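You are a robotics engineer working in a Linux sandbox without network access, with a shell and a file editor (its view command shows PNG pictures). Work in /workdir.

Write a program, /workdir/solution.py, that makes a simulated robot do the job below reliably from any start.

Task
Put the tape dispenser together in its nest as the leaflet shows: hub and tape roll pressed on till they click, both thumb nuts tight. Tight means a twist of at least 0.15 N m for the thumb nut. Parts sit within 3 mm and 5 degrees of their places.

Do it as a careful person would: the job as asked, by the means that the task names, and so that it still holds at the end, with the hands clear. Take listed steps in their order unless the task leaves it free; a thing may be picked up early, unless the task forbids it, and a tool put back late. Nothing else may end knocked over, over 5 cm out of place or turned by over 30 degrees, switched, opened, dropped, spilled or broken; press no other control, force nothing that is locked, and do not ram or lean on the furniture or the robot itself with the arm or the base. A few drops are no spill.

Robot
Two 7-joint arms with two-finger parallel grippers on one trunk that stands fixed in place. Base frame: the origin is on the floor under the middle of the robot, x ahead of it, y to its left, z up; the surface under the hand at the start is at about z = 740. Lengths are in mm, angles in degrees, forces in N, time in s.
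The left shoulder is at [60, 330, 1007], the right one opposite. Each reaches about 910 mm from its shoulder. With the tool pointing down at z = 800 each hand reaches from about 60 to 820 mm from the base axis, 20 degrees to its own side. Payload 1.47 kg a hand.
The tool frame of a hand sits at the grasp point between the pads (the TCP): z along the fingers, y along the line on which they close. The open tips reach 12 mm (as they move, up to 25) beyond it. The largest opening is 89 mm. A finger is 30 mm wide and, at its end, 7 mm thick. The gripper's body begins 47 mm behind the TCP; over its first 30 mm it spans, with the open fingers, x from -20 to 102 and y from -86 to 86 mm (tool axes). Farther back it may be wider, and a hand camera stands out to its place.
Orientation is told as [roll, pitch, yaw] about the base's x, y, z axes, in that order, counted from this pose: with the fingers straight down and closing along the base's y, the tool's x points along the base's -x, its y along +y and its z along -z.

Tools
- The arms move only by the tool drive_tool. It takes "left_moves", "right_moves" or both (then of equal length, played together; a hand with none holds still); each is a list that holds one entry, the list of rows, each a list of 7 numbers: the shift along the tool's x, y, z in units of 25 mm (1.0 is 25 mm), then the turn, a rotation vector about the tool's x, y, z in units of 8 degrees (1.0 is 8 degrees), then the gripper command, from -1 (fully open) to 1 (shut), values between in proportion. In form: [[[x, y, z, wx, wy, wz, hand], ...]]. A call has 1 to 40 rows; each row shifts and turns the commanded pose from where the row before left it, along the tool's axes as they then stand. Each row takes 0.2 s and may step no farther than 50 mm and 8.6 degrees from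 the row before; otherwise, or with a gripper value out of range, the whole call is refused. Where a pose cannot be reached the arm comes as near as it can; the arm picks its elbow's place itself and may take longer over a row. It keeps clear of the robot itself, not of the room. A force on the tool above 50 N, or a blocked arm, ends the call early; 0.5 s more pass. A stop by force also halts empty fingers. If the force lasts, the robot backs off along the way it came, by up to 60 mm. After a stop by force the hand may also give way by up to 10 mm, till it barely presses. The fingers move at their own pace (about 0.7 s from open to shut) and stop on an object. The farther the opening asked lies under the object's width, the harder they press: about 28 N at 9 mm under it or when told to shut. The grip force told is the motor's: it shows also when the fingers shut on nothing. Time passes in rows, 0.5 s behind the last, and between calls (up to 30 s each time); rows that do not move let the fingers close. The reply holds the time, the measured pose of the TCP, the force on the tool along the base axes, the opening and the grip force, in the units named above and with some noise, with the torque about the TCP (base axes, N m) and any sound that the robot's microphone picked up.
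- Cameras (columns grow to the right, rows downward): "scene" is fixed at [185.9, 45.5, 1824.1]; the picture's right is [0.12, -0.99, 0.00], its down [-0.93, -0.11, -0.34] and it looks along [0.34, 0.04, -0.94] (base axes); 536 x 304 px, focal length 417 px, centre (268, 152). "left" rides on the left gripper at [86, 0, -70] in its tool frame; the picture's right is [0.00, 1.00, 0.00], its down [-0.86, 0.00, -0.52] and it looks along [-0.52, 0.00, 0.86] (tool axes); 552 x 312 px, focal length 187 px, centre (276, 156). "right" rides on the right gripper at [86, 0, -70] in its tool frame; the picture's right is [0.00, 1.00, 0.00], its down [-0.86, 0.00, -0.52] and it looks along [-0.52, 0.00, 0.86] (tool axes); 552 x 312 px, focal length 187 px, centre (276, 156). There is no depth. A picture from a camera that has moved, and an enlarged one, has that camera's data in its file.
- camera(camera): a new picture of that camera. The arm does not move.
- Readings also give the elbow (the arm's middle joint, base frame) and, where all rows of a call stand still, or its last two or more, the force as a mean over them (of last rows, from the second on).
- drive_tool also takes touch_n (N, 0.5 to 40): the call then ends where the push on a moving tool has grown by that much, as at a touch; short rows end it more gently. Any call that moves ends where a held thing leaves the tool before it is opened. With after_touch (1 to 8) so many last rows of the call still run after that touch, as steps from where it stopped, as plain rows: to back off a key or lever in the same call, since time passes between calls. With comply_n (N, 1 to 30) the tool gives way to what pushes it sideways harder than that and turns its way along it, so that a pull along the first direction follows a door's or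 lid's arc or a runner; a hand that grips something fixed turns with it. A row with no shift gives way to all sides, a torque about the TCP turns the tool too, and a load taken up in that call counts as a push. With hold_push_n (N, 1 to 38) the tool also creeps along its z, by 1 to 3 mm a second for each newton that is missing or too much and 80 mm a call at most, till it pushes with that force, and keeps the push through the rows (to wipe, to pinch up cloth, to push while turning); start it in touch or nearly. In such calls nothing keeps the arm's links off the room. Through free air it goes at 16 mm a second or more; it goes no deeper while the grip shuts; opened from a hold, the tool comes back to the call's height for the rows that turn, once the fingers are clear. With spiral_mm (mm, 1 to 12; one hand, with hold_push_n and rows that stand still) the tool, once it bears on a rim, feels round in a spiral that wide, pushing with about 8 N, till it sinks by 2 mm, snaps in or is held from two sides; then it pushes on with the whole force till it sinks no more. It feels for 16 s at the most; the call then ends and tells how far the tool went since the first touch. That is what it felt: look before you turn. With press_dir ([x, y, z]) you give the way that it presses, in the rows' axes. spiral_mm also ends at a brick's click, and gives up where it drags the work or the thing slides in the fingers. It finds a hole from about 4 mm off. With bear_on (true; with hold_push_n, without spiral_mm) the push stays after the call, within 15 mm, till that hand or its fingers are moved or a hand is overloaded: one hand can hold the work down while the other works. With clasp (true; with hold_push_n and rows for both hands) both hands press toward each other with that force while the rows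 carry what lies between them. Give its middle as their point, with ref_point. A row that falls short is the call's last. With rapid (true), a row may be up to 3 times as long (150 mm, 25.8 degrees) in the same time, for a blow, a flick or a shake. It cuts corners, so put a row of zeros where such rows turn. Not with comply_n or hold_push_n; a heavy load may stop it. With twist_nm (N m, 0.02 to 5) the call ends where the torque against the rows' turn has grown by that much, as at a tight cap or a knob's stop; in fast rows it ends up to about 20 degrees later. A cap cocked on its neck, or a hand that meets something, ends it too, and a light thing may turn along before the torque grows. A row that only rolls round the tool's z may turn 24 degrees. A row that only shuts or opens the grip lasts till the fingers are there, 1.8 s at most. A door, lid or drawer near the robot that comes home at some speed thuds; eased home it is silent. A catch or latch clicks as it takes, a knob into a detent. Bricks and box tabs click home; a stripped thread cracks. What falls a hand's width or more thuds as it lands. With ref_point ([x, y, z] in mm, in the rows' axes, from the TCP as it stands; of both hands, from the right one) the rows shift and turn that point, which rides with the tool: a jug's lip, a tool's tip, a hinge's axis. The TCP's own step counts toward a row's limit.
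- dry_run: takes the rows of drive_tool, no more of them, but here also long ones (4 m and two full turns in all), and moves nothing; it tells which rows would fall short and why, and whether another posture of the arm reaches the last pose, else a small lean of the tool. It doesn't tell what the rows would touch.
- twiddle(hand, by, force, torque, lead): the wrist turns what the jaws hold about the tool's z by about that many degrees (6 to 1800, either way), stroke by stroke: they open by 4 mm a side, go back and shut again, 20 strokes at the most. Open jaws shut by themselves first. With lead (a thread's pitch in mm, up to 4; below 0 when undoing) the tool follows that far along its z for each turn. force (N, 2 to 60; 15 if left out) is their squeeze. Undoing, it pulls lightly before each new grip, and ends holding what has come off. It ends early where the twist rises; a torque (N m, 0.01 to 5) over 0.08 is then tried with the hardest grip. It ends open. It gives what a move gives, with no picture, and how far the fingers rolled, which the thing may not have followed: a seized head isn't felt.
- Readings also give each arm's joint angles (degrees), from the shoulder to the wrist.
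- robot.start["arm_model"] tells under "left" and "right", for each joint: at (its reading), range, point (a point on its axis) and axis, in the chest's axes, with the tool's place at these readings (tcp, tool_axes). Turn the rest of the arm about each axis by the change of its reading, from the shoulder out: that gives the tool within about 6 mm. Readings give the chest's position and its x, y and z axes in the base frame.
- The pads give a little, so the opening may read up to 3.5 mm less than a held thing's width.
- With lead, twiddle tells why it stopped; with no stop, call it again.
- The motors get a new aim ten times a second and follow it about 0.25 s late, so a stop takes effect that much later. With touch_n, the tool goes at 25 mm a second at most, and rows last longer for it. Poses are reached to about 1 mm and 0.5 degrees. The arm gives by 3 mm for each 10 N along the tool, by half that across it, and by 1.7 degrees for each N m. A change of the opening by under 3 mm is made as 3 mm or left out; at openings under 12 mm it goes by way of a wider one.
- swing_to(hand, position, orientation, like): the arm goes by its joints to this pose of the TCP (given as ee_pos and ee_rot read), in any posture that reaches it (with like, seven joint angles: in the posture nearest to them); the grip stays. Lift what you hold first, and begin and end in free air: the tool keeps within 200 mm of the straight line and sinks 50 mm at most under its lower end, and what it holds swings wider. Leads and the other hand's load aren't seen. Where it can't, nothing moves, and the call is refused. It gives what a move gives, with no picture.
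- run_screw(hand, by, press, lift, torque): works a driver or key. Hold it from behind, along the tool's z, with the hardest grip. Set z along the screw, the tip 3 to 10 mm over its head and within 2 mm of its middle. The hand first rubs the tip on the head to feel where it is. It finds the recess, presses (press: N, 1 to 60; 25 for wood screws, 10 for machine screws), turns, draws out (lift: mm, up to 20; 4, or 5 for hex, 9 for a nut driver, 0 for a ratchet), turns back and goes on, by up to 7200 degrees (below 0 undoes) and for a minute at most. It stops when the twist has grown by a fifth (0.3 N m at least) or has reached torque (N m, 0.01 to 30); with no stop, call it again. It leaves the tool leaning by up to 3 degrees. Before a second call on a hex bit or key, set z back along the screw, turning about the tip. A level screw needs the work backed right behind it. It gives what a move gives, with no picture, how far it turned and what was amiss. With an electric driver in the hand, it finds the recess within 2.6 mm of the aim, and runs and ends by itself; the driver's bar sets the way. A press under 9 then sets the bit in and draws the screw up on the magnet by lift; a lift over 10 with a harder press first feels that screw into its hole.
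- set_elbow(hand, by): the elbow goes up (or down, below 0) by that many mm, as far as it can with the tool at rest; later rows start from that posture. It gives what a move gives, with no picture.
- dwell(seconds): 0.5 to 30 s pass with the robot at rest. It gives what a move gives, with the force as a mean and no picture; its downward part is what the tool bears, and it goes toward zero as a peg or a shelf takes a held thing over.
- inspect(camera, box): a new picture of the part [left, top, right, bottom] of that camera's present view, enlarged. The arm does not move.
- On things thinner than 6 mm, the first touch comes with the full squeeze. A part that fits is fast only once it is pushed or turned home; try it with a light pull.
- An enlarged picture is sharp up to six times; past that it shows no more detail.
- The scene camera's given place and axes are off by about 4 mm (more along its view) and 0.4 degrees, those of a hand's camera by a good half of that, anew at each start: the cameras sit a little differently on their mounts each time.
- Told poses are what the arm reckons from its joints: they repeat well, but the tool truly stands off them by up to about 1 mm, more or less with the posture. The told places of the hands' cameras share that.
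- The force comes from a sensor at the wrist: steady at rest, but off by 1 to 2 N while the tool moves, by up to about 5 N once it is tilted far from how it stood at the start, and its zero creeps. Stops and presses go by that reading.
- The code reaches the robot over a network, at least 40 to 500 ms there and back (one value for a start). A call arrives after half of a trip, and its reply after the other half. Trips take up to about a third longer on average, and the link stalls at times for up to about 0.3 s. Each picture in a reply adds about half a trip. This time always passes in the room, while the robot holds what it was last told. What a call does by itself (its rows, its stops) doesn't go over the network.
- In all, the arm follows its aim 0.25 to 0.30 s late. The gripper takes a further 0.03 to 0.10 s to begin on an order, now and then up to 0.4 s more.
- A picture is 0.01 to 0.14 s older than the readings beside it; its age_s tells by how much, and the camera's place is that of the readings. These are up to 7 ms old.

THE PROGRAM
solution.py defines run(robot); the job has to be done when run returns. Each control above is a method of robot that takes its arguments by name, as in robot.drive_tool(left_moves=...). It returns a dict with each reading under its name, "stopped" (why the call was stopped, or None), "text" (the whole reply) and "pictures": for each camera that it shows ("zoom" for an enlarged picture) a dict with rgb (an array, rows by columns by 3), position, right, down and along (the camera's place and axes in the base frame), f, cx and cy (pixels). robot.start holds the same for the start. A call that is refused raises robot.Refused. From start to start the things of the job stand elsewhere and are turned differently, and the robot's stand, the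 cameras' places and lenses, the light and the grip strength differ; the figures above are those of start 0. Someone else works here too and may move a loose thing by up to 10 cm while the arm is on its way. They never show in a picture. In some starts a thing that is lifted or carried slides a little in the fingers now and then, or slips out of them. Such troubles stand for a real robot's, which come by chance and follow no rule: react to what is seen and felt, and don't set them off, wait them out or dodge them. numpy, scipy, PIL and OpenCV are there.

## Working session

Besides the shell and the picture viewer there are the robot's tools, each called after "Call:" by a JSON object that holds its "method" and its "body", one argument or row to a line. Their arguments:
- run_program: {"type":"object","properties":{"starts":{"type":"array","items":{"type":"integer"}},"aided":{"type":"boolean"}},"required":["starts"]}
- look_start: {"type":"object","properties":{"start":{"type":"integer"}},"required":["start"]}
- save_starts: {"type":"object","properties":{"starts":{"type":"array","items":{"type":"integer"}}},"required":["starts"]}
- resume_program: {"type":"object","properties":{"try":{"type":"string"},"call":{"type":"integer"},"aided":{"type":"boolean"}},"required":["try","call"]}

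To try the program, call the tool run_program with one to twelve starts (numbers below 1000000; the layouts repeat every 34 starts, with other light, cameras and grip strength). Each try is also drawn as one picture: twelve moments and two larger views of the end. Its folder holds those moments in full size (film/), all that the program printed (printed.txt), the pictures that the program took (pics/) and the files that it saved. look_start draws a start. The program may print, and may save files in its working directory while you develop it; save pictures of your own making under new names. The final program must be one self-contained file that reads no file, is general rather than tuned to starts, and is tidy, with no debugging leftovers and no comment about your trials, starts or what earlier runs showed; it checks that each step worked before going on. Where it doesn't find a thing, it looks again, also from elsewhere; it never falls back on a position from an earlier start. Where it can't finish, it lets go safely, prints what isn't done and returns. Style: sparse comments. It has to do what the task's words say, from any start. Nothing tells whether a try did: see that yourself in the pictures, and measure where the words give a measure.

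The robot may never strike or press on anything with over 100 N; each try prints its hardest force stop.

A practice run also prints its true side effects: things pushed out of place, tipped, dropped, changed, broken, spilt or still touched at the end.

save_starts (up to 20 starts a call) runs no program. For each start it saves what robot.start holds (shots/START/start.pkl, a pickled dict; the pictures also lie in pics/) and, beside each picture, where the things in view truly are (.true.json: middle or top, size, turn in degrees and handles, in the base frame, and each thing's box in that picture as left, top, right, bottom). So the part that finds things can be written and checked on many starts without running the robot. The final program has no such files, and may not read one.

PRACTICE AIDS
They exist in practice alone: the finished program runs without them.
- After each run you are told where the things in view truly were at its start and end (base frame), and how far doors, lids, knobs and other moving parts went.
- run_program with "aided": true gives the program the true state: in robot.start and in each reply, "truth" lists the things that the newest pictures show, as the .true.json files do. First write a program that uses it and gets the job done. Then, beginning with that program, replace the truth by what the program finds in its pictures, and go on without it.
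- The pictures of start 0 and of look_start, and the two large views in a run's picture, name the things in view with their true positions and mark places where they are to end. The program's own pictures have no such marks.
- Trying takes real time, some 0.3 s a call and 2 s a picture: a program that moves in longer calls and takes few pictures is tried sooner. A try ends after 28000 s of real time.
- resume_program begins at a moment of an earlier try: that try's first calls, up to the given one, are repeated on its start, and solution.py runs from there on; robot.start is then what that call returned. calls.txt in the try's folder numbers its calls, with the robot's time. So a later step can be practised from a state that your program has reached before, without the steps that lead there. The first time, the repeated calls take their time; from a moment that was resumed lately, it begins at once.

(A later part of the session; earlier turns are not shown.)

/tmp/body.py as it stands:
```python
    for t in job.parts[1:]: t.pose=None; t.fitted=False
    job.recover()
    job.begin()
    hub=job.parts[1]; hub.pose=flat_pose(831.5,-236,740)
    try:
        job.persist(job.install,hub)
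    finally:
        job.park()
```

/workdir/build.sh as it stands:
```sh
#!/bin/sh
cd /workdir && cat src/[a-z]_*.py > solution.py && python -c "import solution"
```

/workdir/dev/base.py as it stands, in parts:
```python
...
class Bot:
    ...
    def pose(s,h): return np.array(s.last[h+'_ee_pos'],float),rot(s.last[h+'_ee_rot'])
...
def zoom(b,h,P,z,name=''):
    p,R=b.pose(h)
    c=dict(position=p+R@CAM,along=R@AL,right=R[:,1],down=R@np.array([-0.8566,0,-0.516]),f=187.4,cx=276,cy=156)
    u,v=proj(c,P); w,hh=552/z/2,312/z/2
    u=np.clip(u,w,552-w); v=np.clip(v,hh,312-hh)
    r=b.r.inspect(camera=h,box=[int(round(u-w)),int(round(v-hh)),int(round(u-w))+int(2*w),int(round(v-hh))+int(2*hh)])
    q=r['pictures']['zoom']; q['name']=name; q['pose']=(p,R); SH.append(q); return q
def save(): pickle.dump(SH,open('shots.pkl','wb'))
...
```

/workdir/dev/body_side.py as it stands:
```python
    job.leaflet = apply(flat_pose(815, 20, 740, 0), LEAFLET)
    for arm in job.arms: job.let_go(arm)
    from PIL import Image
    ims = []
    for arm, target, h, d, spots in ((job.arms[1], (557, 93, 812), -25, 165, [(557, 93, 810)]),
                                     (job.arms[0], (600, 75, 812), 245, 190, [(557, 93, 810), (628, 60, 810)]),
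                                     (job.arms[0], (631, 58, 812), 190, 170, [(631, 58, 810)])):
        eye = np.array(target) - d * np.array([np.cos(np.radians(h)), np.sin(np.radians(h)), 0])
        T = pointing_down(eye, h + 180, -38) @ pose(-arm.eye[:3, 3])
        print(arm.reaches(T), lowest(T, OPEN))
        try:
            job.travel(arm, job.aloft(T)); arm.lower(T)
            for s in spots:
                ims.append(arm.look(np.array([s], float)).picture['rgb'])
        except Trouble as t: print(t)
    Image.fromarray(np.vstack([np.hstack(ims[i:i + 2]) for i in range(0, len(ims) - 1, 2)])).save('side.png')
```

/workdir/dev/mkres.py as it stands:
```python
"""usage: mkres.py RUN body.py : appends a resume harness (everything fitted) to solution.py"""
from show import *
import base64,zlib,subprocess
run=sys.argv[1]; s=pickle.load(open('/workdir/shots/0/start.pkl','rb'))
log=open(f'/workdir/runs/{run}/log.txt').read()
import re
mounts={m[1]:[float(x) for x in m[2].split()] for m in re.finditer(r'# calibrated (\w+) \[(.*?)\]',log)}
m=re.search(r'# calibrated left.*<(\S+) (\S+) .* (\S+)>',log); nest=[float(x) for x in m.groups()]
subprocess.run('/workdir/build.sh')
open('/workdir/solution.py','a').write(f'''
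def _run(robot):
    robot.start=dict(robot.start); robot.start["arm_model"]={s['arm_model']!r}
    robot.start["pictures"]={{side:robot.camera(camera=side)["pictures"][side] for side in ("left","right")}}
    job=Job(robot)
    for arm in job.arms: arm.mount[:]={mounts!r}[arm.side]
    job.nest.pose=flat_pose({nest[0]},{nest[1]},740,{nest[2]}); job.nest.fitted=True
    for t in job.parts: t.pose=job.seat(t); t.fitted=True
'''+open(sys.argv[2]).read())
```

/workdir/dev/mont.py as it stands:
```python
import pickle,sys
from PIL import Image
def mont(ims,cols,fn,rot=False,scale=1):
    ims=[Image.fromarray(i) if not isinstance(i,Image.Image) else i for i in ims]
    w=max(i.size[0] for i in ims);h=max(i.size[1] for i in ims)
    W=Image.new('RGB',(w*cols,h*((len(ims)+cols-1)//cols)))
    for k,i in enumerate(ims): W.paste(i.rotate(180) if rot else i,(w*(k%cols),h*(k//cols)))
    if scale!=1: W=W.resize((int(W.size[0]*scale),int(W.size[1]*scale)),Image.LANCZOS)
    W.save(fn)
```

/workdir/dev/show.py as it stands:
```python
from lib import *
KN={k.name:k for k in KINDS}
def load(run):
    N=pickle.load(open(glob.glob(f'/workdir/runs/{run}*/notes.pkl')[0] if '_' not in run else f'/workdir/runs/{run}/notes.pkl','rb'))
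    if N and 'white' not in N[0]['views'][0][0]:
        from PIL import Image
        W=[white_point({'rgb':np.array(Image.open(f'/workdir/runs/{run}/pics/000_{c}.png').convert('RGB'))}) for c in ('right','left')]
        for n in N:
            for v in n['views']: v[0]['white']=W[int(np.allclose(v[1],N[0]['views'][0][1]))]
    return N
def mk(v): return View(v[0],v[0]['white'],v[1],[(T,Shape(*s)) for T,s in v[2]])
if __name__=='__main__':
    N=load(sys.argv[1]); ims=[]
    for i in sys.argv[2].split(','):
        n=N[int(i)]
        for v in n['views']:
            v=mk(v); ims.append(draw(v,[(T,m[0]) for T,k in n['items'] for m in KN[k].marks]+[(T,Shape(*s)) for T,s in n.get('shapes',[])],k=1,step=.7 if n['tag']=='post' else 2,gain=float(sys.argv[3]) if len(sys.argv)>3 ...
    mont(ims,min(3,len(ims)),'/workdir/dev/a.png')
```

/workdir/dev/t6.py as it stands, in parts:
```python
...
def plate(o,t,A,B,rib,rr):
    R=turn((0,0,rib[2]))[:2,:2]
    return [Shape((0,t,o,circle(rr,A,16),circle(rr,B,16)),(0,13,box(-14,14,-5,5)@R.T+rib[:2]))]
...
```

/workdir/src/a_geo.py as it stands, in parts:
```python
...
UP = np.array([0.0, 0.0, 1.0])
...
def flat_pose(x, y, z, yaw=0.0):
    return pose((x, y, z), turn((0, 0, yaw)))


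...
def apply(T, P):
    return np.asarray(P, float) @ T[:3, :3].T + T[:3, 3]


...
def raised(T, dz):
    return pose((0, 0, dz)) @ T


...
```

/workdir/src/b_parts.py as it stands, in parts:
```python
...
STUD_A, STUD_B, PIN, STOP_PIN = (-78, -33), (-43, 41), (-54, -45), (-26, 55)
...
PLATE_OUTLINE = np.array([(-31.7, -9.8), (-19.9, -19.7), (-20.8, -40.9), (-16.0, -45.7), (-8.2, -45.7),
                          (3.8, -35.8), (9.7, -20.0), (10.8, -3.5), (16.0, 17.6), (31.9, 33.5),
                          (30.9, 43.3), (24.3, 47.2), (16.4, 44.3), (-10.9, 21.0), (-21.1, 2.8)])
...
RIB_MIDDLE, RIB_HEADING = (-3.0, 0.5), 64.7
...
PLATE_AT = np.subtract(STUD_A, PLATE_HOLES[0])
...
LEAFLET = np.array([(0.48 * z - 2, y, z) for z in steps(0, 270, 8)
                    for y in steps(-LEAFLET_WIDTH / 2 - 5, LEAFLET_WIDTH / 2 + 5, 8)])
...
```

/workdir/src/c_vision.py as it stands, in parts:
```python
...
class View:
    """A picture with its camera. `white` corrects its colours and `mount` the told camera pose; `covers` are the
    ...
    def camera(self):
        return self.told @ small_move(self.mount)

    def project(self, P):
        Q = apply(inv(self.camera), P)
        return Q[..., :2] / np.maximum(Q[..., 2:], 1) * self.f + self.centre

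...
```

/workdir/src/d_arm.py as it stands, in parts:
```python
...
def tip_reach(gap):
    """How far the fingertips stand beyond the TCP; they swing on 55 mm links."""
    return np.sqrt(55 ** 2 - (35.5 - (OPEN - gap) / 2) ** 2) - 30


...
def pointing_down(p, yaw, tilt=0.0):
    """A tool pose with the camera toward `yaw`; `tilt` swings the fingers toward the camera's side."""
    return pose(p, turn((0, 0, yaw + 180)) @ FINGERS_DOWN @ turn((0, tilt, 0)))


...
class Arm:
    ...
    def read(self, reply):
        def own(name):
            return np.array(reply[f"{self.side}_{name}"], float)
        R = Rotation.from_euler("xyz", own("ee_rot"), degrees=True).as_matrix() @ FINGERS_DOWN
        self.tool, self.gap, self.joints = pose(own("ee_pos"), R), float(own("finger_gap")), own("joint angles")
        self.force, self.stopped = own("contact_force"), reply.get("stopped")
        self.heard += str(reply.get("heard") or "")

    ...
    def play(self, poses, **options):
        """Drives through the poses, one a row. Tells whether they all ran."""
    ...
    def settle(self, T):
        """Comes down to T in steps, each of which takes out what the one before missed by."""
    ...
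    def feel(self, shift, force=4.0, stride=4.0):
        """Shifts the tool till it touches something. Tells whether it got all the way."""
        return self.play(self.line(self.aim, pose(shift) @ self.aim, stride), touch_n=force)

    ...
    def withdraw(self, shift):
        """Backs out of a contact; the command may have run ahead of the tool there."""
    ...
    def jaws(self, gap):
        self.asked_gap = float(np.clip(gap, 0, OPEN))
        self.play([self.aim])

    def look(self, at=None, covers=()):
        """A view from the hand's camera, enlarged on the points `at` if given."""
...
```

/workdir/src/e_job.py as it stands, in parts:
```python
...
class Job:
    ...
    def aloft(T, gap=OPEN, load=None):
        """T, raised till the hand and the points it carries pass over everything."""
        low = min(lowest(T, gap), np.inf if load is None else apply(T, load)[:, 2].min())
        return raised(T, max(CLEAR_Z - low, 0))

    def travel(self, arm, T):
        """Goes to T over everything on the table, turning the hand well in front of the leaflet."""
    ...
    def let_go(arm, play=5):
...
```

View /workdir/dev/a.png

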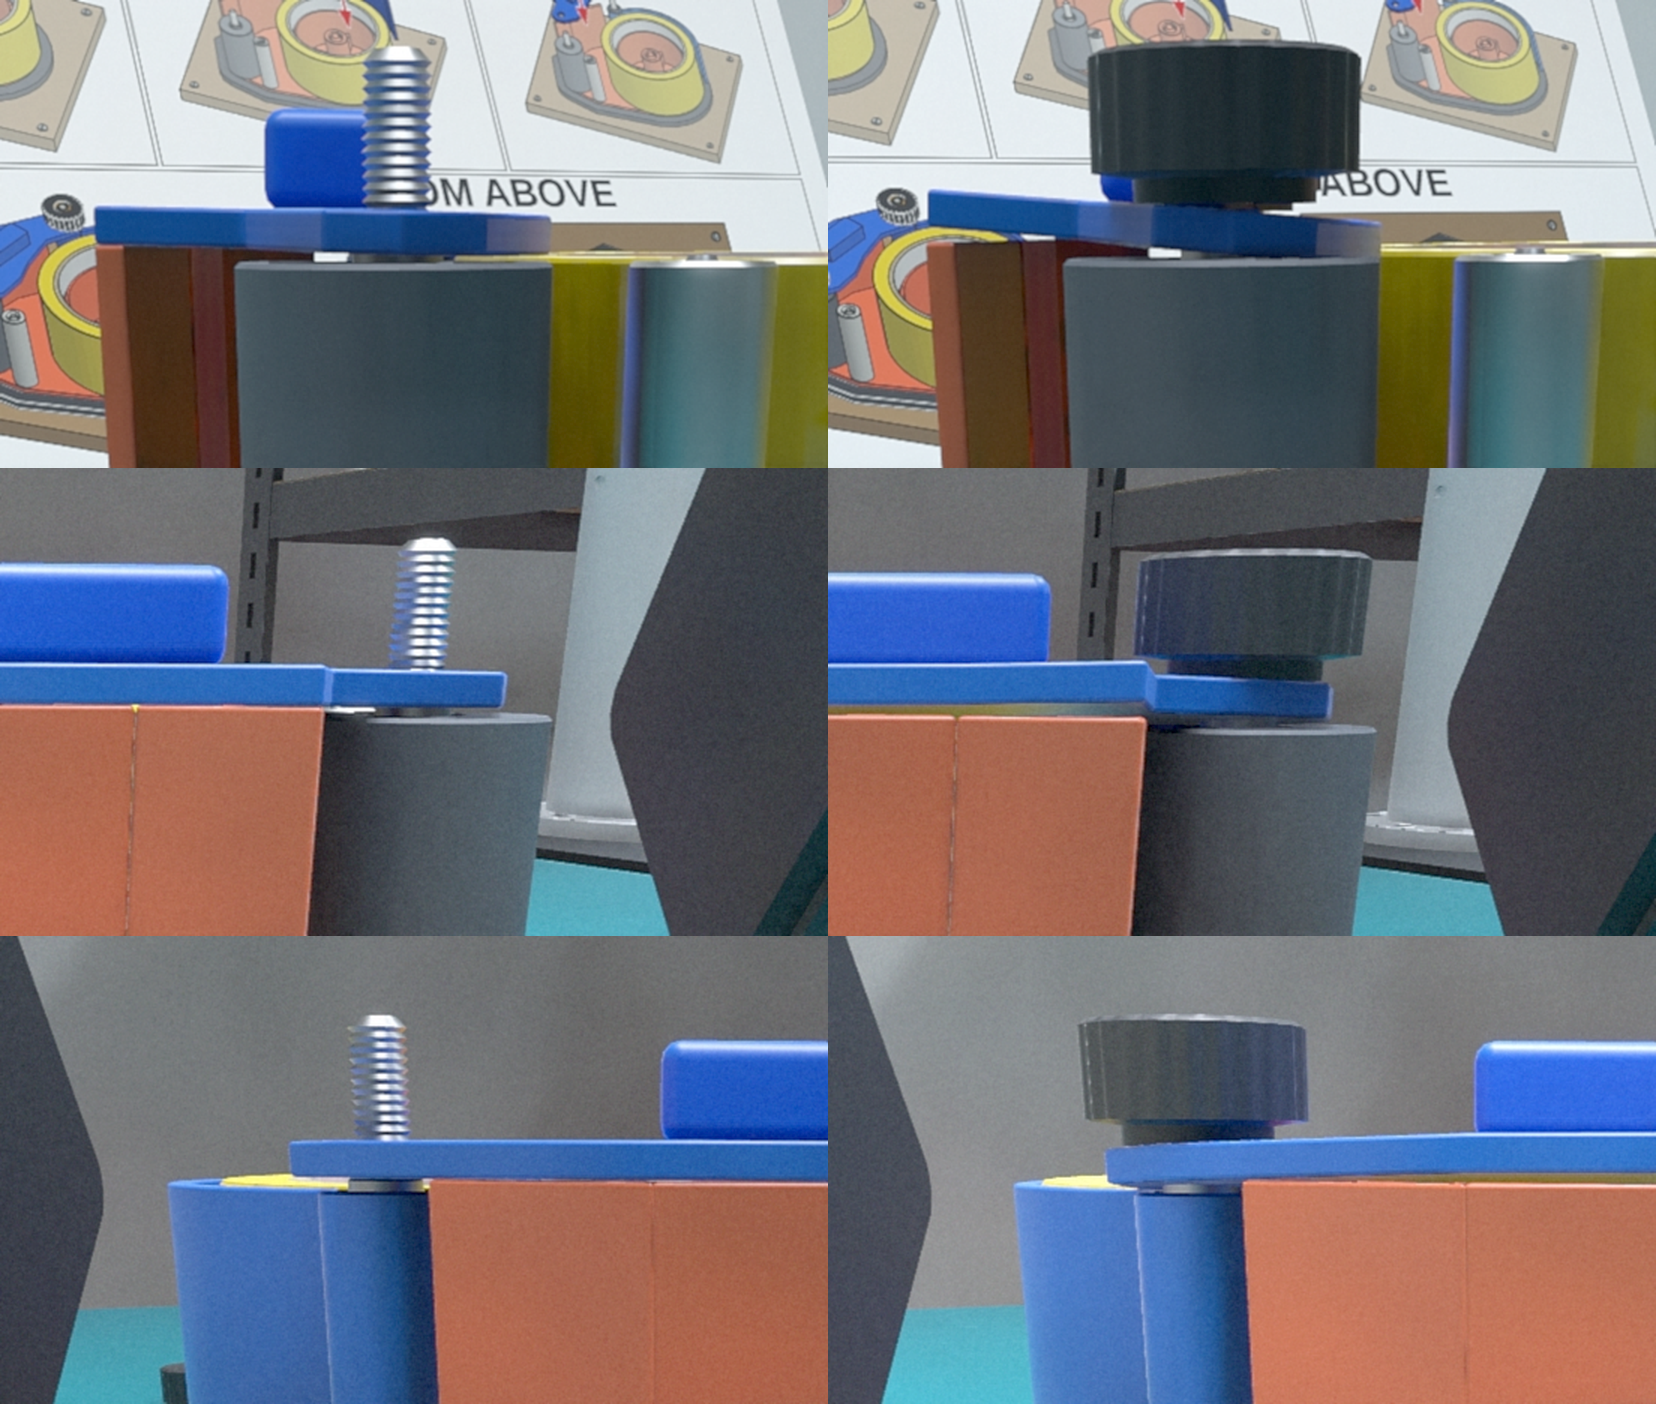

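```bash
cd /workdir && python - <<'EOF'
L=[l.split() for l in open('runs/047_start180/calls.txt')]
for i in range(560,len(L)-3):
    if all(L[i+k][3]=='drive_tool' for k in range(4)): print(L[i])
EOF
cd dev && python - <<'EOF'
s=open('body_side.py').read()
s=s.replace(""",
                                     (job.arms[0], (631, 58, 812), 190, 170, [(631, 58, 810)])):""","):")
s=s[:s.index("    Image.fromarray")]
s=s.replace("    from PIL import Image\n","    print([x for x in robot.camera(camera='right')['truth'] if x['name'] in ('side plate','dispenser frame','thumb nut')])\n")
open('body_side.py','w').write(s)
EOF
python mkres.py 042_start180 body_side.py
```

```text
['566', '811.7', 's', 'drive_tool']
['599', '840.5', 's', 'drive_tool']
['632', '869.0', 's', 'drive_tool']
['665', '899.4', 's', 'drive_tool']
['698', '927.8', 's', 'drive_tool']
['731', '956.8', 's', 'drive_tool']
['764', '986.2', 's', 'drive_tool']
['765', '988.5', 's', 'drive_tool']
['766', '989.5', 's', 'drive_tool']
['767', '990.8', 's', 'drive_tool']
['800', '1020.1', 's', 'drive_tool']
```

Call:
{"method": "resume_program", "body": {
  "try": "047_start180",
  "call": 665,
  "aided": true
}}

```text
start 180: the program ran to its end; ended at 928 s after 13 calls; force stops 0; side effects: none; picture: runs/052_start180/film.png
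truly, at the start (base frame, mm): dispenser frame middle [416.0, 262.0, 776.0], turned -143.0 degrees; guide sleeve middle [556.0, 239.0, 765.0], turned 126.0 degrees; rubber roller middle [731.0, 214.0, 765.0], turned -168.0 degrees; palm cover middle [726.0, 89.0, 765.0], turned 161.0 degrees; side plate middle [364.0, -199.0, 746.0], turned 56.0 degrees; roll hub middle [495.0, -119.0, 759.0], turned 26.0 degrees; spare tape roll middle [584.0, -340.0, 764.0], turned 0.0 degrees; thumb nut middle [748.0, -318.0, 746.0], turned 178.0 degrees; thumb nut middle [598.0, -257.0, 746.0], turned -106.0 degrees
truly, at the end (base frame, mm): dispenser frame middle [594.0, 42.0, 788.0], turned -90.0 degrees; rubber roller middle [558.0, 94.0, 783.0], turned 101.0 degrees; palm cover middle [626.0, 15.0, 783.0], turned -93.0 degrees; side plate middle [594.0, 81.0, 815.0], turned -90.0 degrees; roll hub middle [590.0, 16.0, 777.0], turned 40.0 degrees; spare tape roll middle [590.0, 16.0, 784.0], turned 30.0 degrees; thumb nut middle [631.0, 59.0, 819.0], turned 56.0 degrees; thumb nut middle [557.0, 94.0, 819.0], turned -131.0 degrees; dispenser leaflet middle [906.0, 19.0, 873.0], turned -90.0 degrees; plate rest middle [710.0, -130.0, 747.0], turned -90.0 degrees
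[{'name': 'dispenser frame', 'centre': [594.0, 42.0, 788.0], 'size': [144.0, 110.0, 73.0], 'yaw': -90.0, 'tilt': 0, 'foot_top_z': [752.0, 825.0]}, {'name': 'side plate', 'centre': [594.0, 81.0, 815.0], 'size': [64.0, 91.0, 13.0], 'yaw': -90.0, 'tilt': 5, 'foot_top_z': [805.0, 826.0]}, {'name': 'thumb nut', 'centre': [631.0, 59.0, 819.0], 'size': [23.0, 23.0, 12.0], 'yaw': 56.0, 'tilt': 1, 'foot_top_z': [812.0, 825.0]}, {'name': 'thumb nut', 'centre': [557.0, 94.0, 819.0], 'size': [23.0, 23.0, 12.0], 'yaw': -131.0, 'tilt': 0, 'foot_top_z': [812.0, 825.0]}]
True 790.2795344968068
True 791.1414310972237
```

```bash
cd /workdir && cat > dev/side.py <<'EOF'
import glob,sys,numpy as np
from PIL import Image
rows=[]
for r in sys.argv[1:]:
    fs=sorted(glob.glob(f'/workdir/runs/{r}*/pics/*zoom.png'))[-3:]
    rows.append(np.hstack([np.array(Image.open(f).convert('RGB').rotate(180))[:230] for f in fs]))
a=np.vstack(rows)/255.
Image.fromarray((a**0.7*255).astype('uint8')).save('/workdir/dev/a.png')
EOF
python dev/side.py 050 052
```

```text
(no output)
```

View /workdir/dev/a.png

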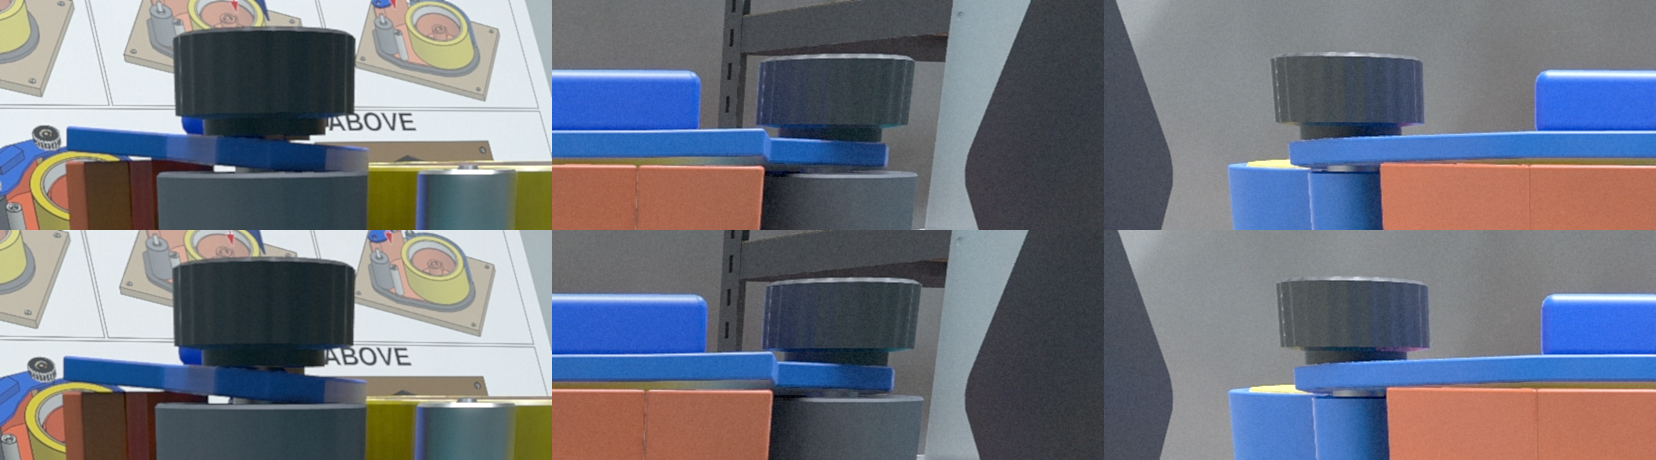

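```bash
cd /workdir/dev && cat > body_press.py <<'EOF'
    job.leaflet = apply(flat_pose(815, 20, 740, 0), LEAFLET)
    arm = job.arms[1]
    def tilt():
        return [(x['tilt'], x['centre'], x['foot_top_z']) for x in robot.camera(camera='right')['truth'] if x['name'] == 'side plate']
    job.let_go(arm)
    top = apply(job.plate.pose, (*RIB_MIDDLE, 13))
    T = pointing_down(top + tip_reach(0) * UP, -25)
    job.travel(arm, job.aloft(T)); arm.jaws(0); arm.settle(raised(T, 6)); arm.feel(-8 * UP, 3, 2)
    for f in (5, 10, 20, 30):
        arm.play([arm.aim] * 5, hold_push_n=f, bear_on=True)
        print(f, arm.force, arm.tool[2, 3].round(1), tilt())
    arm.withdraw(12 * UP); print(tilt())
    for s in (2, 10, 30):
        robot.dwell(seconds=s); print(s, tilt())
EOF
python mkres.py 042_start180 body_press.py
```

```text
(no output)
```

Call:
{"method": "resume_program", "body": {
  "try": "047_start180",
  "call": 665,
  "aided": true
}}

```text
start 180: the program ran to its end; ended at 968 s after 28 calls; force stops 0; side effects: none; picture: runs/053_start180/film.png
truly, at the start (base frame, mm): dispenser frame middle [416.0, 262.0, 776.0], turned -143.0 degrees; guide sleeve middle [556.0, 239.0, 765.0], turned 126.0 degrees; rubber roller middle [731.0, 214.0, 765.0], turned -168.0 degrees; palm cover middle [726.0, 89.0, 765.0], turned 161.0 degrees; side plate middle [364.0, -199.0, 746.0], turned 56.0 degrees; roll hub middle [495.0, -119.0, 759.0], turned 26.0 degrees; spare tape roll middle [584.0, -340.0, 764.0], turned 0.0 degrees; thumb nut middle [748.0, -318.0, 746.0], turned 178.0 degrees; thumb nut middle [598.0, -257.0, 746.0], turned -106.0 degrees
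truly, at the end (base frame, mm): dispenser frame middle [593.0, 41.0, 788.0], turned -90.0 degrees; guide sleeve middle [545.0, 69.0, 783.0], turned 114.0 degrees; rubber roller middle [557.0, 93.0, 783.0], turned 102.0 degrees; palm cover middle [626.0, 15.0, 783.0], turned -93.0 degrees; side plate middle [594.0, 81.0, 815.0], turned -90.0 degrees; roll hub middle [590.0, 15.0, 777.0], turned 40.0 degrees; spare tape roll middle [590.0, 15.0, 784.0], turned 30.0 degrees; thumb nut middle [631.0, 58.0, 819.0], turned 57.0 degrees; thumb nut middle [557.0, 93.0, 818.0], turned -130.0 degrees; plate rest middle [710.0, -130.0, 747.0], turned -90.0 degrees; dispenser leaflet middle [906.0, 19.0, 873.0], turned -90.0 degrees
5 [-1.8  0.7  4.2] 846.8 [(4, [594.0, 81.0, 815.0], [806.0, 825.0])]
10 [-4.7 -1.4 10.1] 846.8 [(3, [594.0, 81.0, 815.0], [806.0, 825.0])]
20 [-7.3 -4.1 20.6] 846.8 [(2, [595.0, 83.0, 816.0], [808.0, 824.0])]
30 [-10.3  -5.6  30.4] 846.8 [(1, [596.0, 83.0, 816.0], [809.0, 823.0])]
[(5, [594.0, 81.0, 815.0], [805.0, 826.0])]
2 [(5, [594.0, 81.0, 815.0], [805.0, 826.0])]
10 [(5, [594.0, 81.0, 815.0], [805.0, 826.0])]
30 [(5, [594.0, 81.0, 815.0], [805.0, 826.0])]
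```

```bash
cd /workdir/dev && cat lib.py | head -40; grep -n -A28 "^def fit(" ../src/c_vision.py; ls ../runs/052_start180/pics; cat ../runs/052_start180/pics/$(ls ../runs/052_start180/pics | grep zoom.json | tail -1)
```

```text
import glob,pickle,sys,time
for _f in sorted(glob.glob('/workdir/src/[a-y]_*.py')): exec(compile(open(_f).read(),_f,'exec'))
from mont import mont
np.set_printoptions(precision=2,suppress=True,linewidth=170)
TN={'dispenser frame':FRAME,'guide sleeve':SLEEVE,'rubber roller':ROLLER,'palm cover':COVER,'side plate':PLATE,'roll hub':HUB,'spare tape roll':TAPE,'thumb nut':NUT,'plate rest':REST}
def draw(view,items,k=2,step=1.5,gain=1):
    im=cv2.resize(np.clip(view.rgb*gain,0,255).astype(np.uint8),None,fx=k,fy=k,interpolation=cv2.INTER_CUBIC)
    for T,sh in items:
        P=apply(T,sh.outline(apply(inv(T),view.camera[:3,3]),step)[0])
        ok=view.shows(P)
        for (u,v),o in zip((view.project(P)+.5)*k,ok):
            if 0<=u<im.shape[1] and 0<=v<im.shape[0]: im[int(v),int(u)]=(255,0,0) if o else (255,0,255)
    return im
161:def fit(marks, T, views, spread, reach=2, frame=None, tries=None):
162-    """Moves pose T till the marks lie on the views' edges, starting from the best of `tries`. `spread` is how far
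163-    it is likely off along and about the axes of `frame`. Gives the pose and how well it agrees with each view."""
164-    frame = T if frame is None else frame
165-    local, spread, x = inv(frame) @ T, np.maximum(spread, 1e-3), np.zeros(6)
166-    if tries is not None:
167-        moves = np.tile(np.eye(4), (len(tries), 1, 1))
168-        moves[:, :3, 3], moves[:, :3, :3] = tries[:, :3], Rotation.from_rotvec(tries[:, 3:], degrees=True).as_matrix()
169-        scores = sum(agreement(marks, T, view, frame @ moves @ inv(frame)) for view in views)
170-        x += tries[np.argmax(scores - 0.005 * np.log1p((tries / spread) ** 2).sum(1))]
171-    for reach in [r for r in (reach, reach, reach / 2, reach / 4) if r > 1] + [1, 0.7, 0.7]:
172-        moved = frame @ small_move(x)
173-        rows = [edge_rows(view, moved @ local, marks, reach)[:4] for view in views]
174-        P, N, off, weight = (np.concatenate(r) for r in zip(*rows))
175-        x += robust_step(leverage(P, N, moved), off, weight / max(reach / 2, 1), x, np.hypot(spread, x / 2), reach)
176-    T = frame @ small_move(x) @ local
177-    return T, np.concatenate([agreement(marks, T, view) for view in views])
178-
179-
180-def calibrate(mount, nest, views):
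181-    """Finds, from views of the nest, how a camera truly sits (into `mount`) and where the nest is."""
182-    spread, x = np.array([2.5, 2.5, 2.5, 0.25, 0.25, 0.25, 20, 20, 1e-3, 1e-3, 1e-3, 10]), np.zeros(12)
183-    for reach in (10, 6, 3, 1, 0.7, 0.7):
184-        T, rows = nest @ small_move(x[6:]), []
185-        for view in views:
186-            P, N, off, weight, _ = edge_rows(view, T, NEST.marks, reach)
187-            rows.append((np.c_[-leverage(P, N, view.camera), leverage(P, N, T)], off, weight))
188-        x += robust_step(*(np.concatenate(r) for r in zip(*rows)), x, spread, reach)
189-        mount[:] = x[:6]
726_left.json
726_left.png
727_right.json
727_right.png
729_right.json
729_right.png
732_zoom.json
732_zoom.png
737_zoom.json
737_zoom.png
738_zoom.json
738_zoom.png
{"position": [680.5, 246.8, 811.7], "right": [0.9056, -0.4242, 0.0002], "down": [-0.1509, -0.3216, 0.9347], "along": [-0.3965, -0.8466, -0.3552], "f": 1124.6, "cx": 96.0, "cy": -246.0, "age_s": 0.023}
```

```bash
cd /workdir/dev && cat > tilt.py <<'EOF'
from lib import *
import json,re
from PIL import Image
def views(run,base):
    log=open(f'/workdir/runs/{base}/log.txt').read()
    mounts={m[1]:np.array([float(x) for x in m[2].split()]) for m in re.finditer(r'# calibrated (\w+) \[(.*?)\]',log)}
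    out=[]
    for f,side in zip(sorted(glob.glob(f'/workdir/runs/{run}*/pics/*zoom.png'))[-3:],('right','left','left')):
        p=json.load(open(f[:-3]+'json')); p['rgb']=np.array(Image.open(f).convert('RGB'))
        out.append(View(p,np.ones(3),mounts[side],[]))
    return out
def edge_z(v,P,z0,z1,sign):
    zs=np.arange(z0,z1,0.02); Q=np.c_[np.tile(P[:2],(len(zs),1)),zs]
    uv=v.project(Q).astype(np.float32)
    im=cv2.GaussianBlur(v.rgb.astype(np.float32),(7,1),2)
    c=cv2.remap(im,uv[None,:,0],uv[None,:,1],cv2.INTER_CUBIC)[0]
    b=(c[:,2]-c[:,0])/(c.sum(1)+30)
    from scipy.ndimage import gaussian_filter1d as g
    d=sign*g(b,5,order=1); return zs[np.argmax(d)]
F=flat_pose(590.2,15.2,752,-90)
O=PLATE_OUTLINE+PLATE_AT; n=np.array([-0.904,0.427]); a=np.array([0.427,0.904])
for run in sys.argv[2:]:
    V=views(run,sys.argv[1]); rows=[]
    for k,segs in enumerate(([(0,1),(2,3),(3,4),(4,5)],[(14,0),(0,1),(1,2)],[(12,13),(11,12)])):
        for i,j in segs:
            for t in (.15,.3,.5,.7,.85):
                q=O[i]*(1-t)+O[j]*t; P=apply(F,(*q,0))
                u=v.project(np.array([[*P[:2],810]]))[0]
                if not 5<u[0]<547: continue
                top=edge_z(V[k],P,810.5,816,-1); bot=edge_z(V[k],P,806,812,1)
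                rows.append((k,(q-STUD_A)@n,(q-STUD_A)@a,bot,top))
    R=np.array(rows); th=R[:,4]-R[:,3]; good=abs(th-np.median(th))<0.25; R=R[good]
    A=np.c_[R[:,1],R[:,2],R[:,0]==0,R[:,0]>0]; z=R[:,3:].mean(1)
    x=np.linalg.lstsq(A,z,rcond=None)[0]
    print(run,len(R),'t',np.median(th).round(2),'roll/pitch',np.degrees(np.arctan(x[:2])),'z',x[2:],'res',(A@x-z).std().round(3))
EOF
python tilt.py 042_start180 051 050 052
```

```text
Traceback (most recent call last):
  File "/workdir/dev/tilt.py", line 28, in <module>
    u=v.project(np.array([[*P[:2],810]]))[0]
      ^
NameError: name 'v' is not defined. Did you mean: 'V'?
```

```bash
cd /workdir/dev && sed -i 's/u=v.project(np.array/u=V[k].project(np.array/' tilt.py && python tilt.py 042_start180 051 050 052
```

```text
051 31 t 3.2 roll/pitch [1.06 0.56] z [810.49 810.53] res 0.061
050 22 t 3.2 roll/pitch [4.47 0.34] z [810.08 809.95] res 0.132
052 14 t 3.36 roll/pitch [4.49 0.23] z [809.89 810.14] res 0.087
```

```bash
cd /workdir/dev && python - <<'EOF'
s=open('tilt.py').read()
s=s[:s.index("for run in sys.argv")]
s+='''
def col_edge(v,P,z0,z1):
    zs=np.arange(z0,z1,0.02); Q=np.c_[np.tile(P[:2],(len(zs),1)),zs]
    uv=v.project(Q).astype(np.float32)
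    im=cv2.GaussianBlur(v.rgb.astype(np.float32),(5,1),1.5)
    c=cv2.remap(im,uv[None,:,0],uv[None,:,1],cv2.INTER_CUBIC)[0]
    from scipy.ndimage import gaussian_filter1d as g
    return zs[np.argmax(g(c[:,0],5,order=1))]
for run in sys.argv[2:]:
    V=views(run,sys.argv[1]); out=[]
    for i,j,ts in ((0,1,(.1,.2,.3,.4,.5,.6,.7,.8)),(4,5,(.8,.85,.9,.95))):
        z=[];d=[]
        for t in ts:
            q=O[i]*(1-t)+O[j]*t; P=apply(F,(*q,0)); z.append(col_edge(V[0],P,809.5,816)); d.append((q-STUD_A)@n)
        out.append((np.array(d),np.array(z)))
    (d0,z0),(d1,z1)=out
    print(run,z0,z1,'roll %.2f'%np.degrees(np.arctan((z0.mean()-np.median(z1))/(d0.mean()-d1.mean()))))
'''
open('tilt2.py','w').write(s)
EOF
python tilt2.py 042_start180 051 050 052
python - <<'EOF'
import glob,numpy as np
from PIL import Image
rows=[]
for r in ('051','050','052'):
    f=sorted(glob.glob(f'/workdir/runs/{r}*/pics/*zoom.png'))[-3]
    rows.append(np.array(Image.open(f).convert('RGB').rotate(180).crop((50,110,400,190)).resize((1400,320),Image.BICUBIC)))
Image.fromarray(((np.vstack(rows)/255.)**.6*255).astype('uint8')).save('/workdir/dev/a.png')
EOF
```

```text
051 [812.98 812.94 812.88 812.86 812.84 812.8  812.76 812.7 ] [811.96 815.02 815.04 813.14] roll -1.98
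050 [814.04 813.92 813.82 813.7  813.56 813.44 813.34 813.22] [815.22 815.3  815.36 813.48] roll -2.62
052 [813.86 813.74 813.64 813.5  813.38 813.24 813.12 813.02] [814.76 814.8  812.96 812.92] roll -0.68
```

View /workdir/dev/a.png

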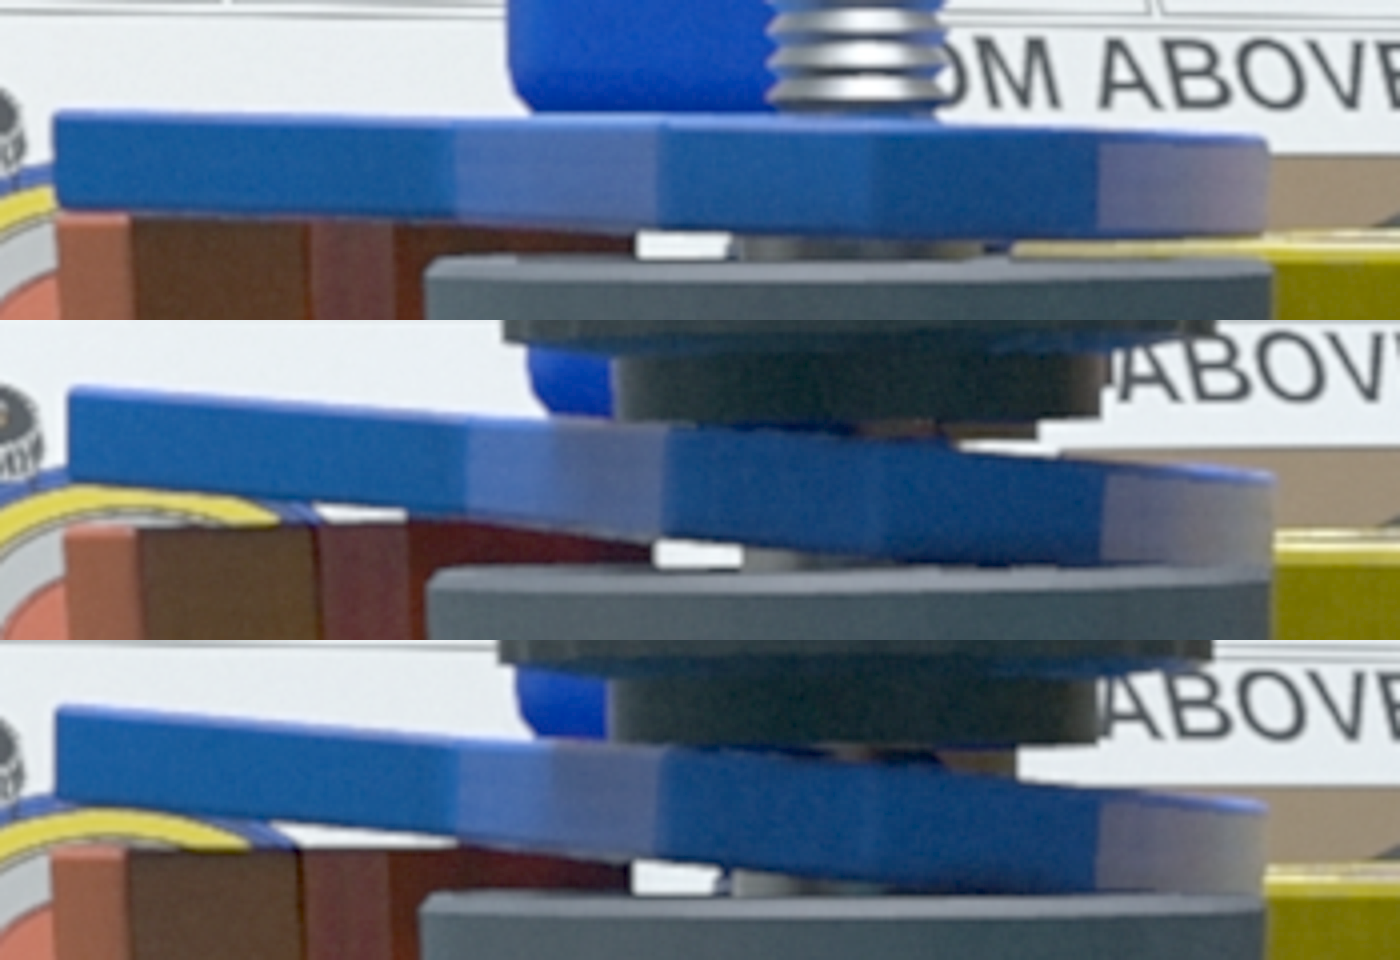

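```bash
cd /workdir/dev && cat > body_leaf.py <<'EOF'
    job.leaflet = apply(flat_pose(815, 20, 740, 0), LEAFLET)
    arm = job.arms[1]
    job.let_go(arm)
    job.travel(arm, pointing_down((640, 20, 980), 0, 80) @ pose(-arm.eye[:3, 3]) @ pose((0, 0, -30)))
    for y0, y1 in ((230, 10), (30, -190)):
        for z0, z1 in ((880, 1005), (745, 890)):
            arm.look(np.array([(815 + 0.48 * (z - 740), y, z) for y in (y0, y1) for z in (z0, z1)]))
EOF
python mkres.py 042_start180 body_leaf.py
```

```text
(no output)
```

Call:
{"method": "resume_program", "body": {
  "try": "042_start180",
  "call": 271
}}

```text
start 180: the program ran to its end; ended at 406 s after 8 calls; force stops 0; side effects: none; picture: runs/054_start180/film.png
truly, at the start (base frame, mm): dispenser frame middle [416.0, 262.0, 776.0], turned -143.0 degrees; guide sleeve middle [556.0, 239.0, 765.0], turned 126.0 degrees; rubber roller middle [731.0, 214.0, 765.0], turned -168.0 degrees; palm cover middle [726.0, 89.0, 765.0], turned 161.0 degrees; side plate middle [364.0, -199.0, 746.0], turned 56.0 degrees; roll hub middle [495.0, -119.0, 759.0], turned 26.0 degrees; spare tape roll middle [584.0, -340.0, 764.0], turned 0.0 degrees; thumb nut middle [748.0, -318.0, 746.0], turned 178.0 degrees; thumb nut middle [598.0, -257.0, 746.0], turned -106.0 degrees
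truly, at the end (base frame, mm): dispenser frame middle [593.0, 42.0, 788.0], turned -90.0 degrees; rubber roller middle [557.0, 94.0, 783.0], turned 103.0 degrees; palm cover middle [628.0, 15.0, 783.0], turned -89.0 degrees; side plate middle [594.0, 82.0, 816.0], turned -90.0 degrees; spare tape roll middle [590.0, 16.0, 784.0], turned 30.0 degrees; thumb nut middle [748.0, -318.0, 746.0], turned 178.0 degrees; plate rest middle [710.0, -130.0, 747.0], turned -90.0 degrees; dispenser leaflet middle [906.0, 19.0, 873.0], turned -90.0 degrees
```

```bash
cd /workdir && python - <<'EOF'
import glob,numpy as np
from PIL import Image
f=[np.array(Image.open(x).convert('RGB').resize((690,390),Image.LANCZOS)) for x in sorted(glob.glob('runs/054*/pics/*zoom.png'))[-4:]]
Image.fromarray(np.hstack([np.vstack(f[:2]),np.vstack(f[2:])])).save('dev/a.png')
EOF
```

```text
(no output)
```

View /workdir/dev/a.png

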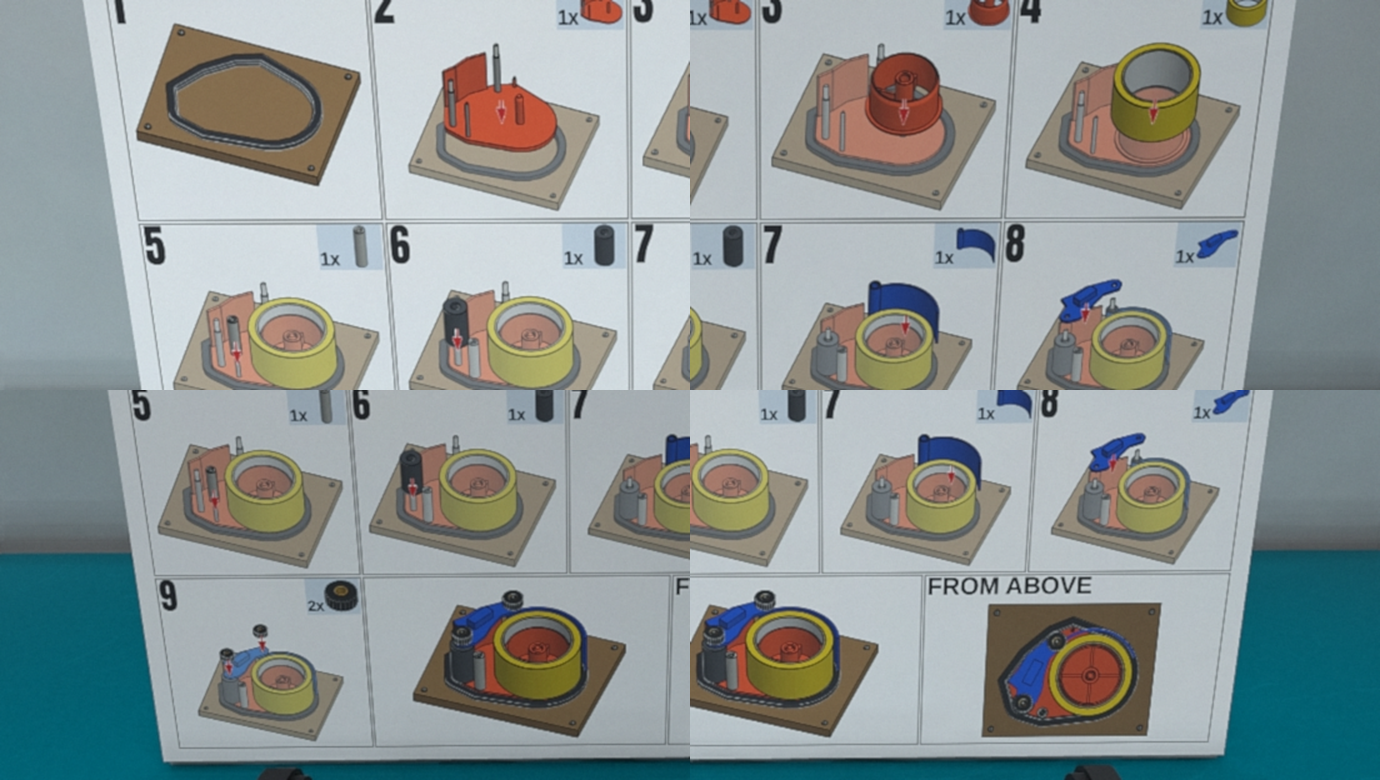

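```bash
cd /workdir && grep -A2 -E "# stroke (1987|1929)" runs/048_start180/log.txt | cut -c1-130; sed -i 's/^PRE, N, K = .*/PRE, N, K = 80, 3, 15/' dev/exp_twist.py && sed -i '/print(\[x for x in robot.camera/d' dev/exp_twist.py && cp dev/exp_twist.py solution.py; grep -E " (5[2-9][0-9])\.[0-9] s" runs/048_start180/calls.txt | sed -n '1p;$p'
```

```text
# stroke 1987.07 144.09 True [-0.20 0.30 0.00] 22.90 
108 drive_tool right_moves=1 -> t=546.9 [631.5,58.1,841.9] [0.2,0.0,142.1] [-0.4,0.1,-0.7] [-0.03,-0.07,0.01] 26.8 [30.1,54.1,7.8,
109 drive_tool right_moves=8 -> t=549.2 [631.5,57.7,841.7] [0.1,-0.2,-73.6] [-0.7,-0.1,-0.9] [0.01,-0.12,0.0] 26.8 [17.9,57.7,32.4
--
# stroke 1929.45 59.63 True [0.40 -2.40 0.50] 22.90 
374 drive_tool right_moves=1 -> t=865.7 [556.7,94.8,842.2] [0.0,-0.2,139.7] [-0.3,0.2,-0.5] [-0.03,-0.07,-0.01] 26.8 [36.1,43.6,6.
375 drive_tool right_moves=4 -> t=867.1 [557.1,94.7,842.6] [0.1,0.1,-160.5] [-0.5,0.5,-0.5] [-0.08,-0.09,0.0] 26.8 [27.8,44.9,18.9
362 521.9 s drive_tool
415 599.2 s drive_tool
```

Call:
{"method": "resume_program", "body": {
  "try": "048_start180",
  "call": 380,
  "aided": true
}}

```text
start 180: the program ran to its end; ended at 647 s after 108 calls; force stops 0; side effects: none; picture: runs/055_start180/film.png
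truly, at the start (base frame, mm): dispenser frame middle [416.0, 262.0, 776.0], turned -143.0 degrees; guide sleeve middle [556.0, 239.0, 765.0], turned 126.0 degrees; rubber roller middle [731.0, 214.0, 765.0], turned -168.0 degrees; palm cover middle [726.0, 89.0, 765.0], turned 161.0 degrees; side plate middle [364.0, -199.0, 746.0], turned 56.0 degrees; roll hub middle [495.0, -119.0, 759.0], turned 26.0 degrees; spare tape roll middle [584.0, -340.0, 764.0], turned 0.0 degrees; thumb nut middle [748.0, -318.0, 746.0], turned 178.0 degrees; thumb nut middle [598.0, -257.0, 746.0], turned -106.0 degrees
truly, at the end (base frame, mm): dispenser frame middle [593.0, 41.0, 788.0], turned -91.0 degrees; guide sleeve middle [546.0, 69.0, 783.0], turned 110.0 degrees; rubber roller middle [558.0, 94.0, 783.0], turned 102.0 degrees; palm cover middle [626.0, 14.0, 783.0], turned -93.0 degrees; side plate middle [595.0, 81.0, 817.0], turned -92.0 degrees; roll hub middle [590.0, 15.0, 777.0], turned 39.0 degrees; spare tape roll middle [590.0, 15.0, 784.0], turned 29.0 degrees; thumb nut middle [748.0, -318.0, 746.0], turned 178.0 degrees; thumb nut middle [631.0, 57.0, 818.0], turned 134.0 degrees; plate rest middle [710.0, -130.0, 747.0], turned -90.0 degrees; dispenser leaflet middle [906.0, 19.0, 873.0], turned -90.0 degrees
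(1,16,8,23)0 grip 27.7 109.0
(1,16,8,24)81 -0.02
(1,16,8,23)88:3 96:2 104:3 (2,16,8,24)112:2 (2,16,7,24)120:3 128:3 (3,16,7,24)136:1 144:2 (3,16,6,25)152:1 160:0 168:2 (4,16,6,25)176:0 (4,16,7,26)184:3 192:3 200:2 [-2.7, -0.5, -1.6]
(3,16,8,25)208:2 216:3 224:3 (4,16,8,25)232:3 (4,17,8,27)240:1 248:4 (4,17,8,26)256:4 264:5 272:11 (4,17,8,27)279:9 (4,18,8,27)285:12 (4,17,8,27)292:21 299:19 (4,17,8,26)306:20 312:22 [-0.3, 0.2, -0.5]
315:19 317:19 318:16 319:19 (4,17,8,27)323:26 326:21 (4,18,8,27)329:21 329:17 330:23 (4,18,8,28)331:29 (4,18,8,27)333:27 333:14 333:19 (4,17,8,27)334:31 335:29 [-0.5, 0.2, -0.5]
335
```

```bash
cd /workdir && cat > dev/exp2.py <<'EOF'
import numpy as np
def run(robot):
    s=robot.start; side=min(("left","right"),key=lambda h:s[h+'_ee_pos'][2]); p=np.array(s[side+'_ee_pos'])
    st={'last':None,'sum':0,'pl':None}
    def truth():
        t=robot.camera(camera=side).get("truth") or []
        nut=min((x for x in t if x['name']=='thumb nut'),key=lambda x:np.hypot(x['centre'][0]-p[0],x['centre'][1]-p[1]))
        if st['last'] is not None: st['sum']+=(st['last']-nut['yaw']+180)%360-180
        st['last']=nut['yaw']
        pl=[(x['tilt'],int(x['centre'][2])%100)+((int(x['yaw']),) if abs(x['yaw']+90)>2 else ()) for x in t if x['name'] in('side plate','dispenser frame')]
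        e='' if pl==st['pl'] else str(pl).replace(' ','')
        st['pl']=pl
        return e+'%d'%st['sum']
    def rows(R,g,**k):
        return robot.drive_tool(**{side+'_moves':[[[x/25,y/25,z/25,0,0,a/8,g] for x,y,z,a in R]]},**k)
    def go(angles,g,**k): return rows([(0,0,0,a) for a in angles],g,**k)
    OP=1-2*27/89; y0=s[side+'_ee_rot'][2]
    def back(r):
        go([0],OP); a=r[side+'_ee_rot'][2]-y0; a=(a+180)%360-180
        go([a/8]*8,OP); return go([0],1)
    def stroke(tag,R,n=1,**k):
        o=[]
        for i in range(n):
            r=rows(R,1,**k); o.append('%s:%d%s'%(truth(),round(100*r[side+'_wrist_torque'][2]),'!' if r['stopped'] else '')); back(r)
        print(tag,' '.join(o))
    def plain(step,total=120): return [(0,0,0,step)]*int(total/step)
    r=go([0],1); print(truth(),'grip',r[side+'_grip_force'],st['last'],p)
    #BODY
    go([0],OP); print(truth())
EOF
cat > dev/e2.sh <<'EOF'
#!/bin/sh
python - "$1" <<'EOP'
import sys
open('/workdir/solution.py','w').write(open('/workdir/dev/exp2.py').read().replace('#BODY',sys.argv[1]))
EOP
EOF
chmod +x dev/e2.sh; dev/e2.sh "stroke('pre',plain(12),2); stroke('6',plain(6),6); stroke('24',plain(24),6)"
```

```text
(no output)
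```

Call:
{"method": "resume_program", "body": {
  "try": "048_start180",
  "call": 380,
  "aided": true
}}

```text
start 180: the program ran to its end; ended at 662 s after 74 calls; force stops 0; side effects: none; picture: runs/056_start180/film.png
truly, at the start (base frame, mm): dispenser frame middle [416.0, 262.0, 776.0], turned -143.0 degrees; guide sleeve middle [556.0, 239.0, 765.0], turned 126.0 degrees; rubber roller middle [731.0, 214.0, 765.0], turned -168.0 degrees; palm cover middle [726.0, 89.0, 765.0], turned 161.0 degrees; side plate middle [364.0, -199.0, 746.0], turned 56.0 degrees; roll hub middle [495.0, -119.0, 759.0], turned 26.0 degrees; spare tape roll middle [584.0, -340.0, 764.0], turned 0.0 degrees; thumb nut middle [748.0, -318.0, 746.0], turned 178.0 degrees; thumb nut middle [598.0, -257.0, 746.0], turned -106.0 degrees
truly, at the end (base frame, mm): dispenser frame middle [593.0, 41.0, 788.0], turned -91.0 degrees; guide sleeve middle [546.0, 69.0, 783.0], turned 110.0 degrees; rubber roller middle [558.0, 94.0, 783.0], turned 102.0 degrees; palm cover middle [626.0, 14.0, 783.0], turned -93.0 degrees; side plate middle [595.0, 80.0, 817.0], turned -91.0 degrees; roll hub middle [590.0, 15.0, 777.0], turned 39.0 degrees; spare tape roll middle [590.0, 15.0, 784.0], turned 29.0 degrees; thumb nut middle [748.0, -318.0, 746.0], turned 178.0 degrees; thumb nut middle [631.0, 57.0, 818.0], turned 123.0 degrees; plate rest middle [710.0, -130.0, 747.0], turned -90.0 degrees; dispenser leaflet middle [906.0, 19.0, 873.0], turned -90.0 degrees
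[(0,88),(1,16)]0 grip 27.7 109.0 [631.5  57.7 841.8]
pre [(0,89),(2,16)]121:2 [(0,88),(4,17)]241:1
6 [(0,89),(4,17)]313:25 [(0,88),(4,17)]321:11 [(0,88),(4,18)]329:17 332:24 [(0,88),(4,17)]335:25 [(0,89),(4,17)]338:26
24 [(0,88),(4,17)]339:30 340:27 341:25 [(0,89),(4,17)]343:21 345:15 [(0,88),(4,17)]346:21
346
```

```bash
cd /workdir && dev/e2.sh "stroke('24',plain(24),10)"
```

```text
(no output)
```

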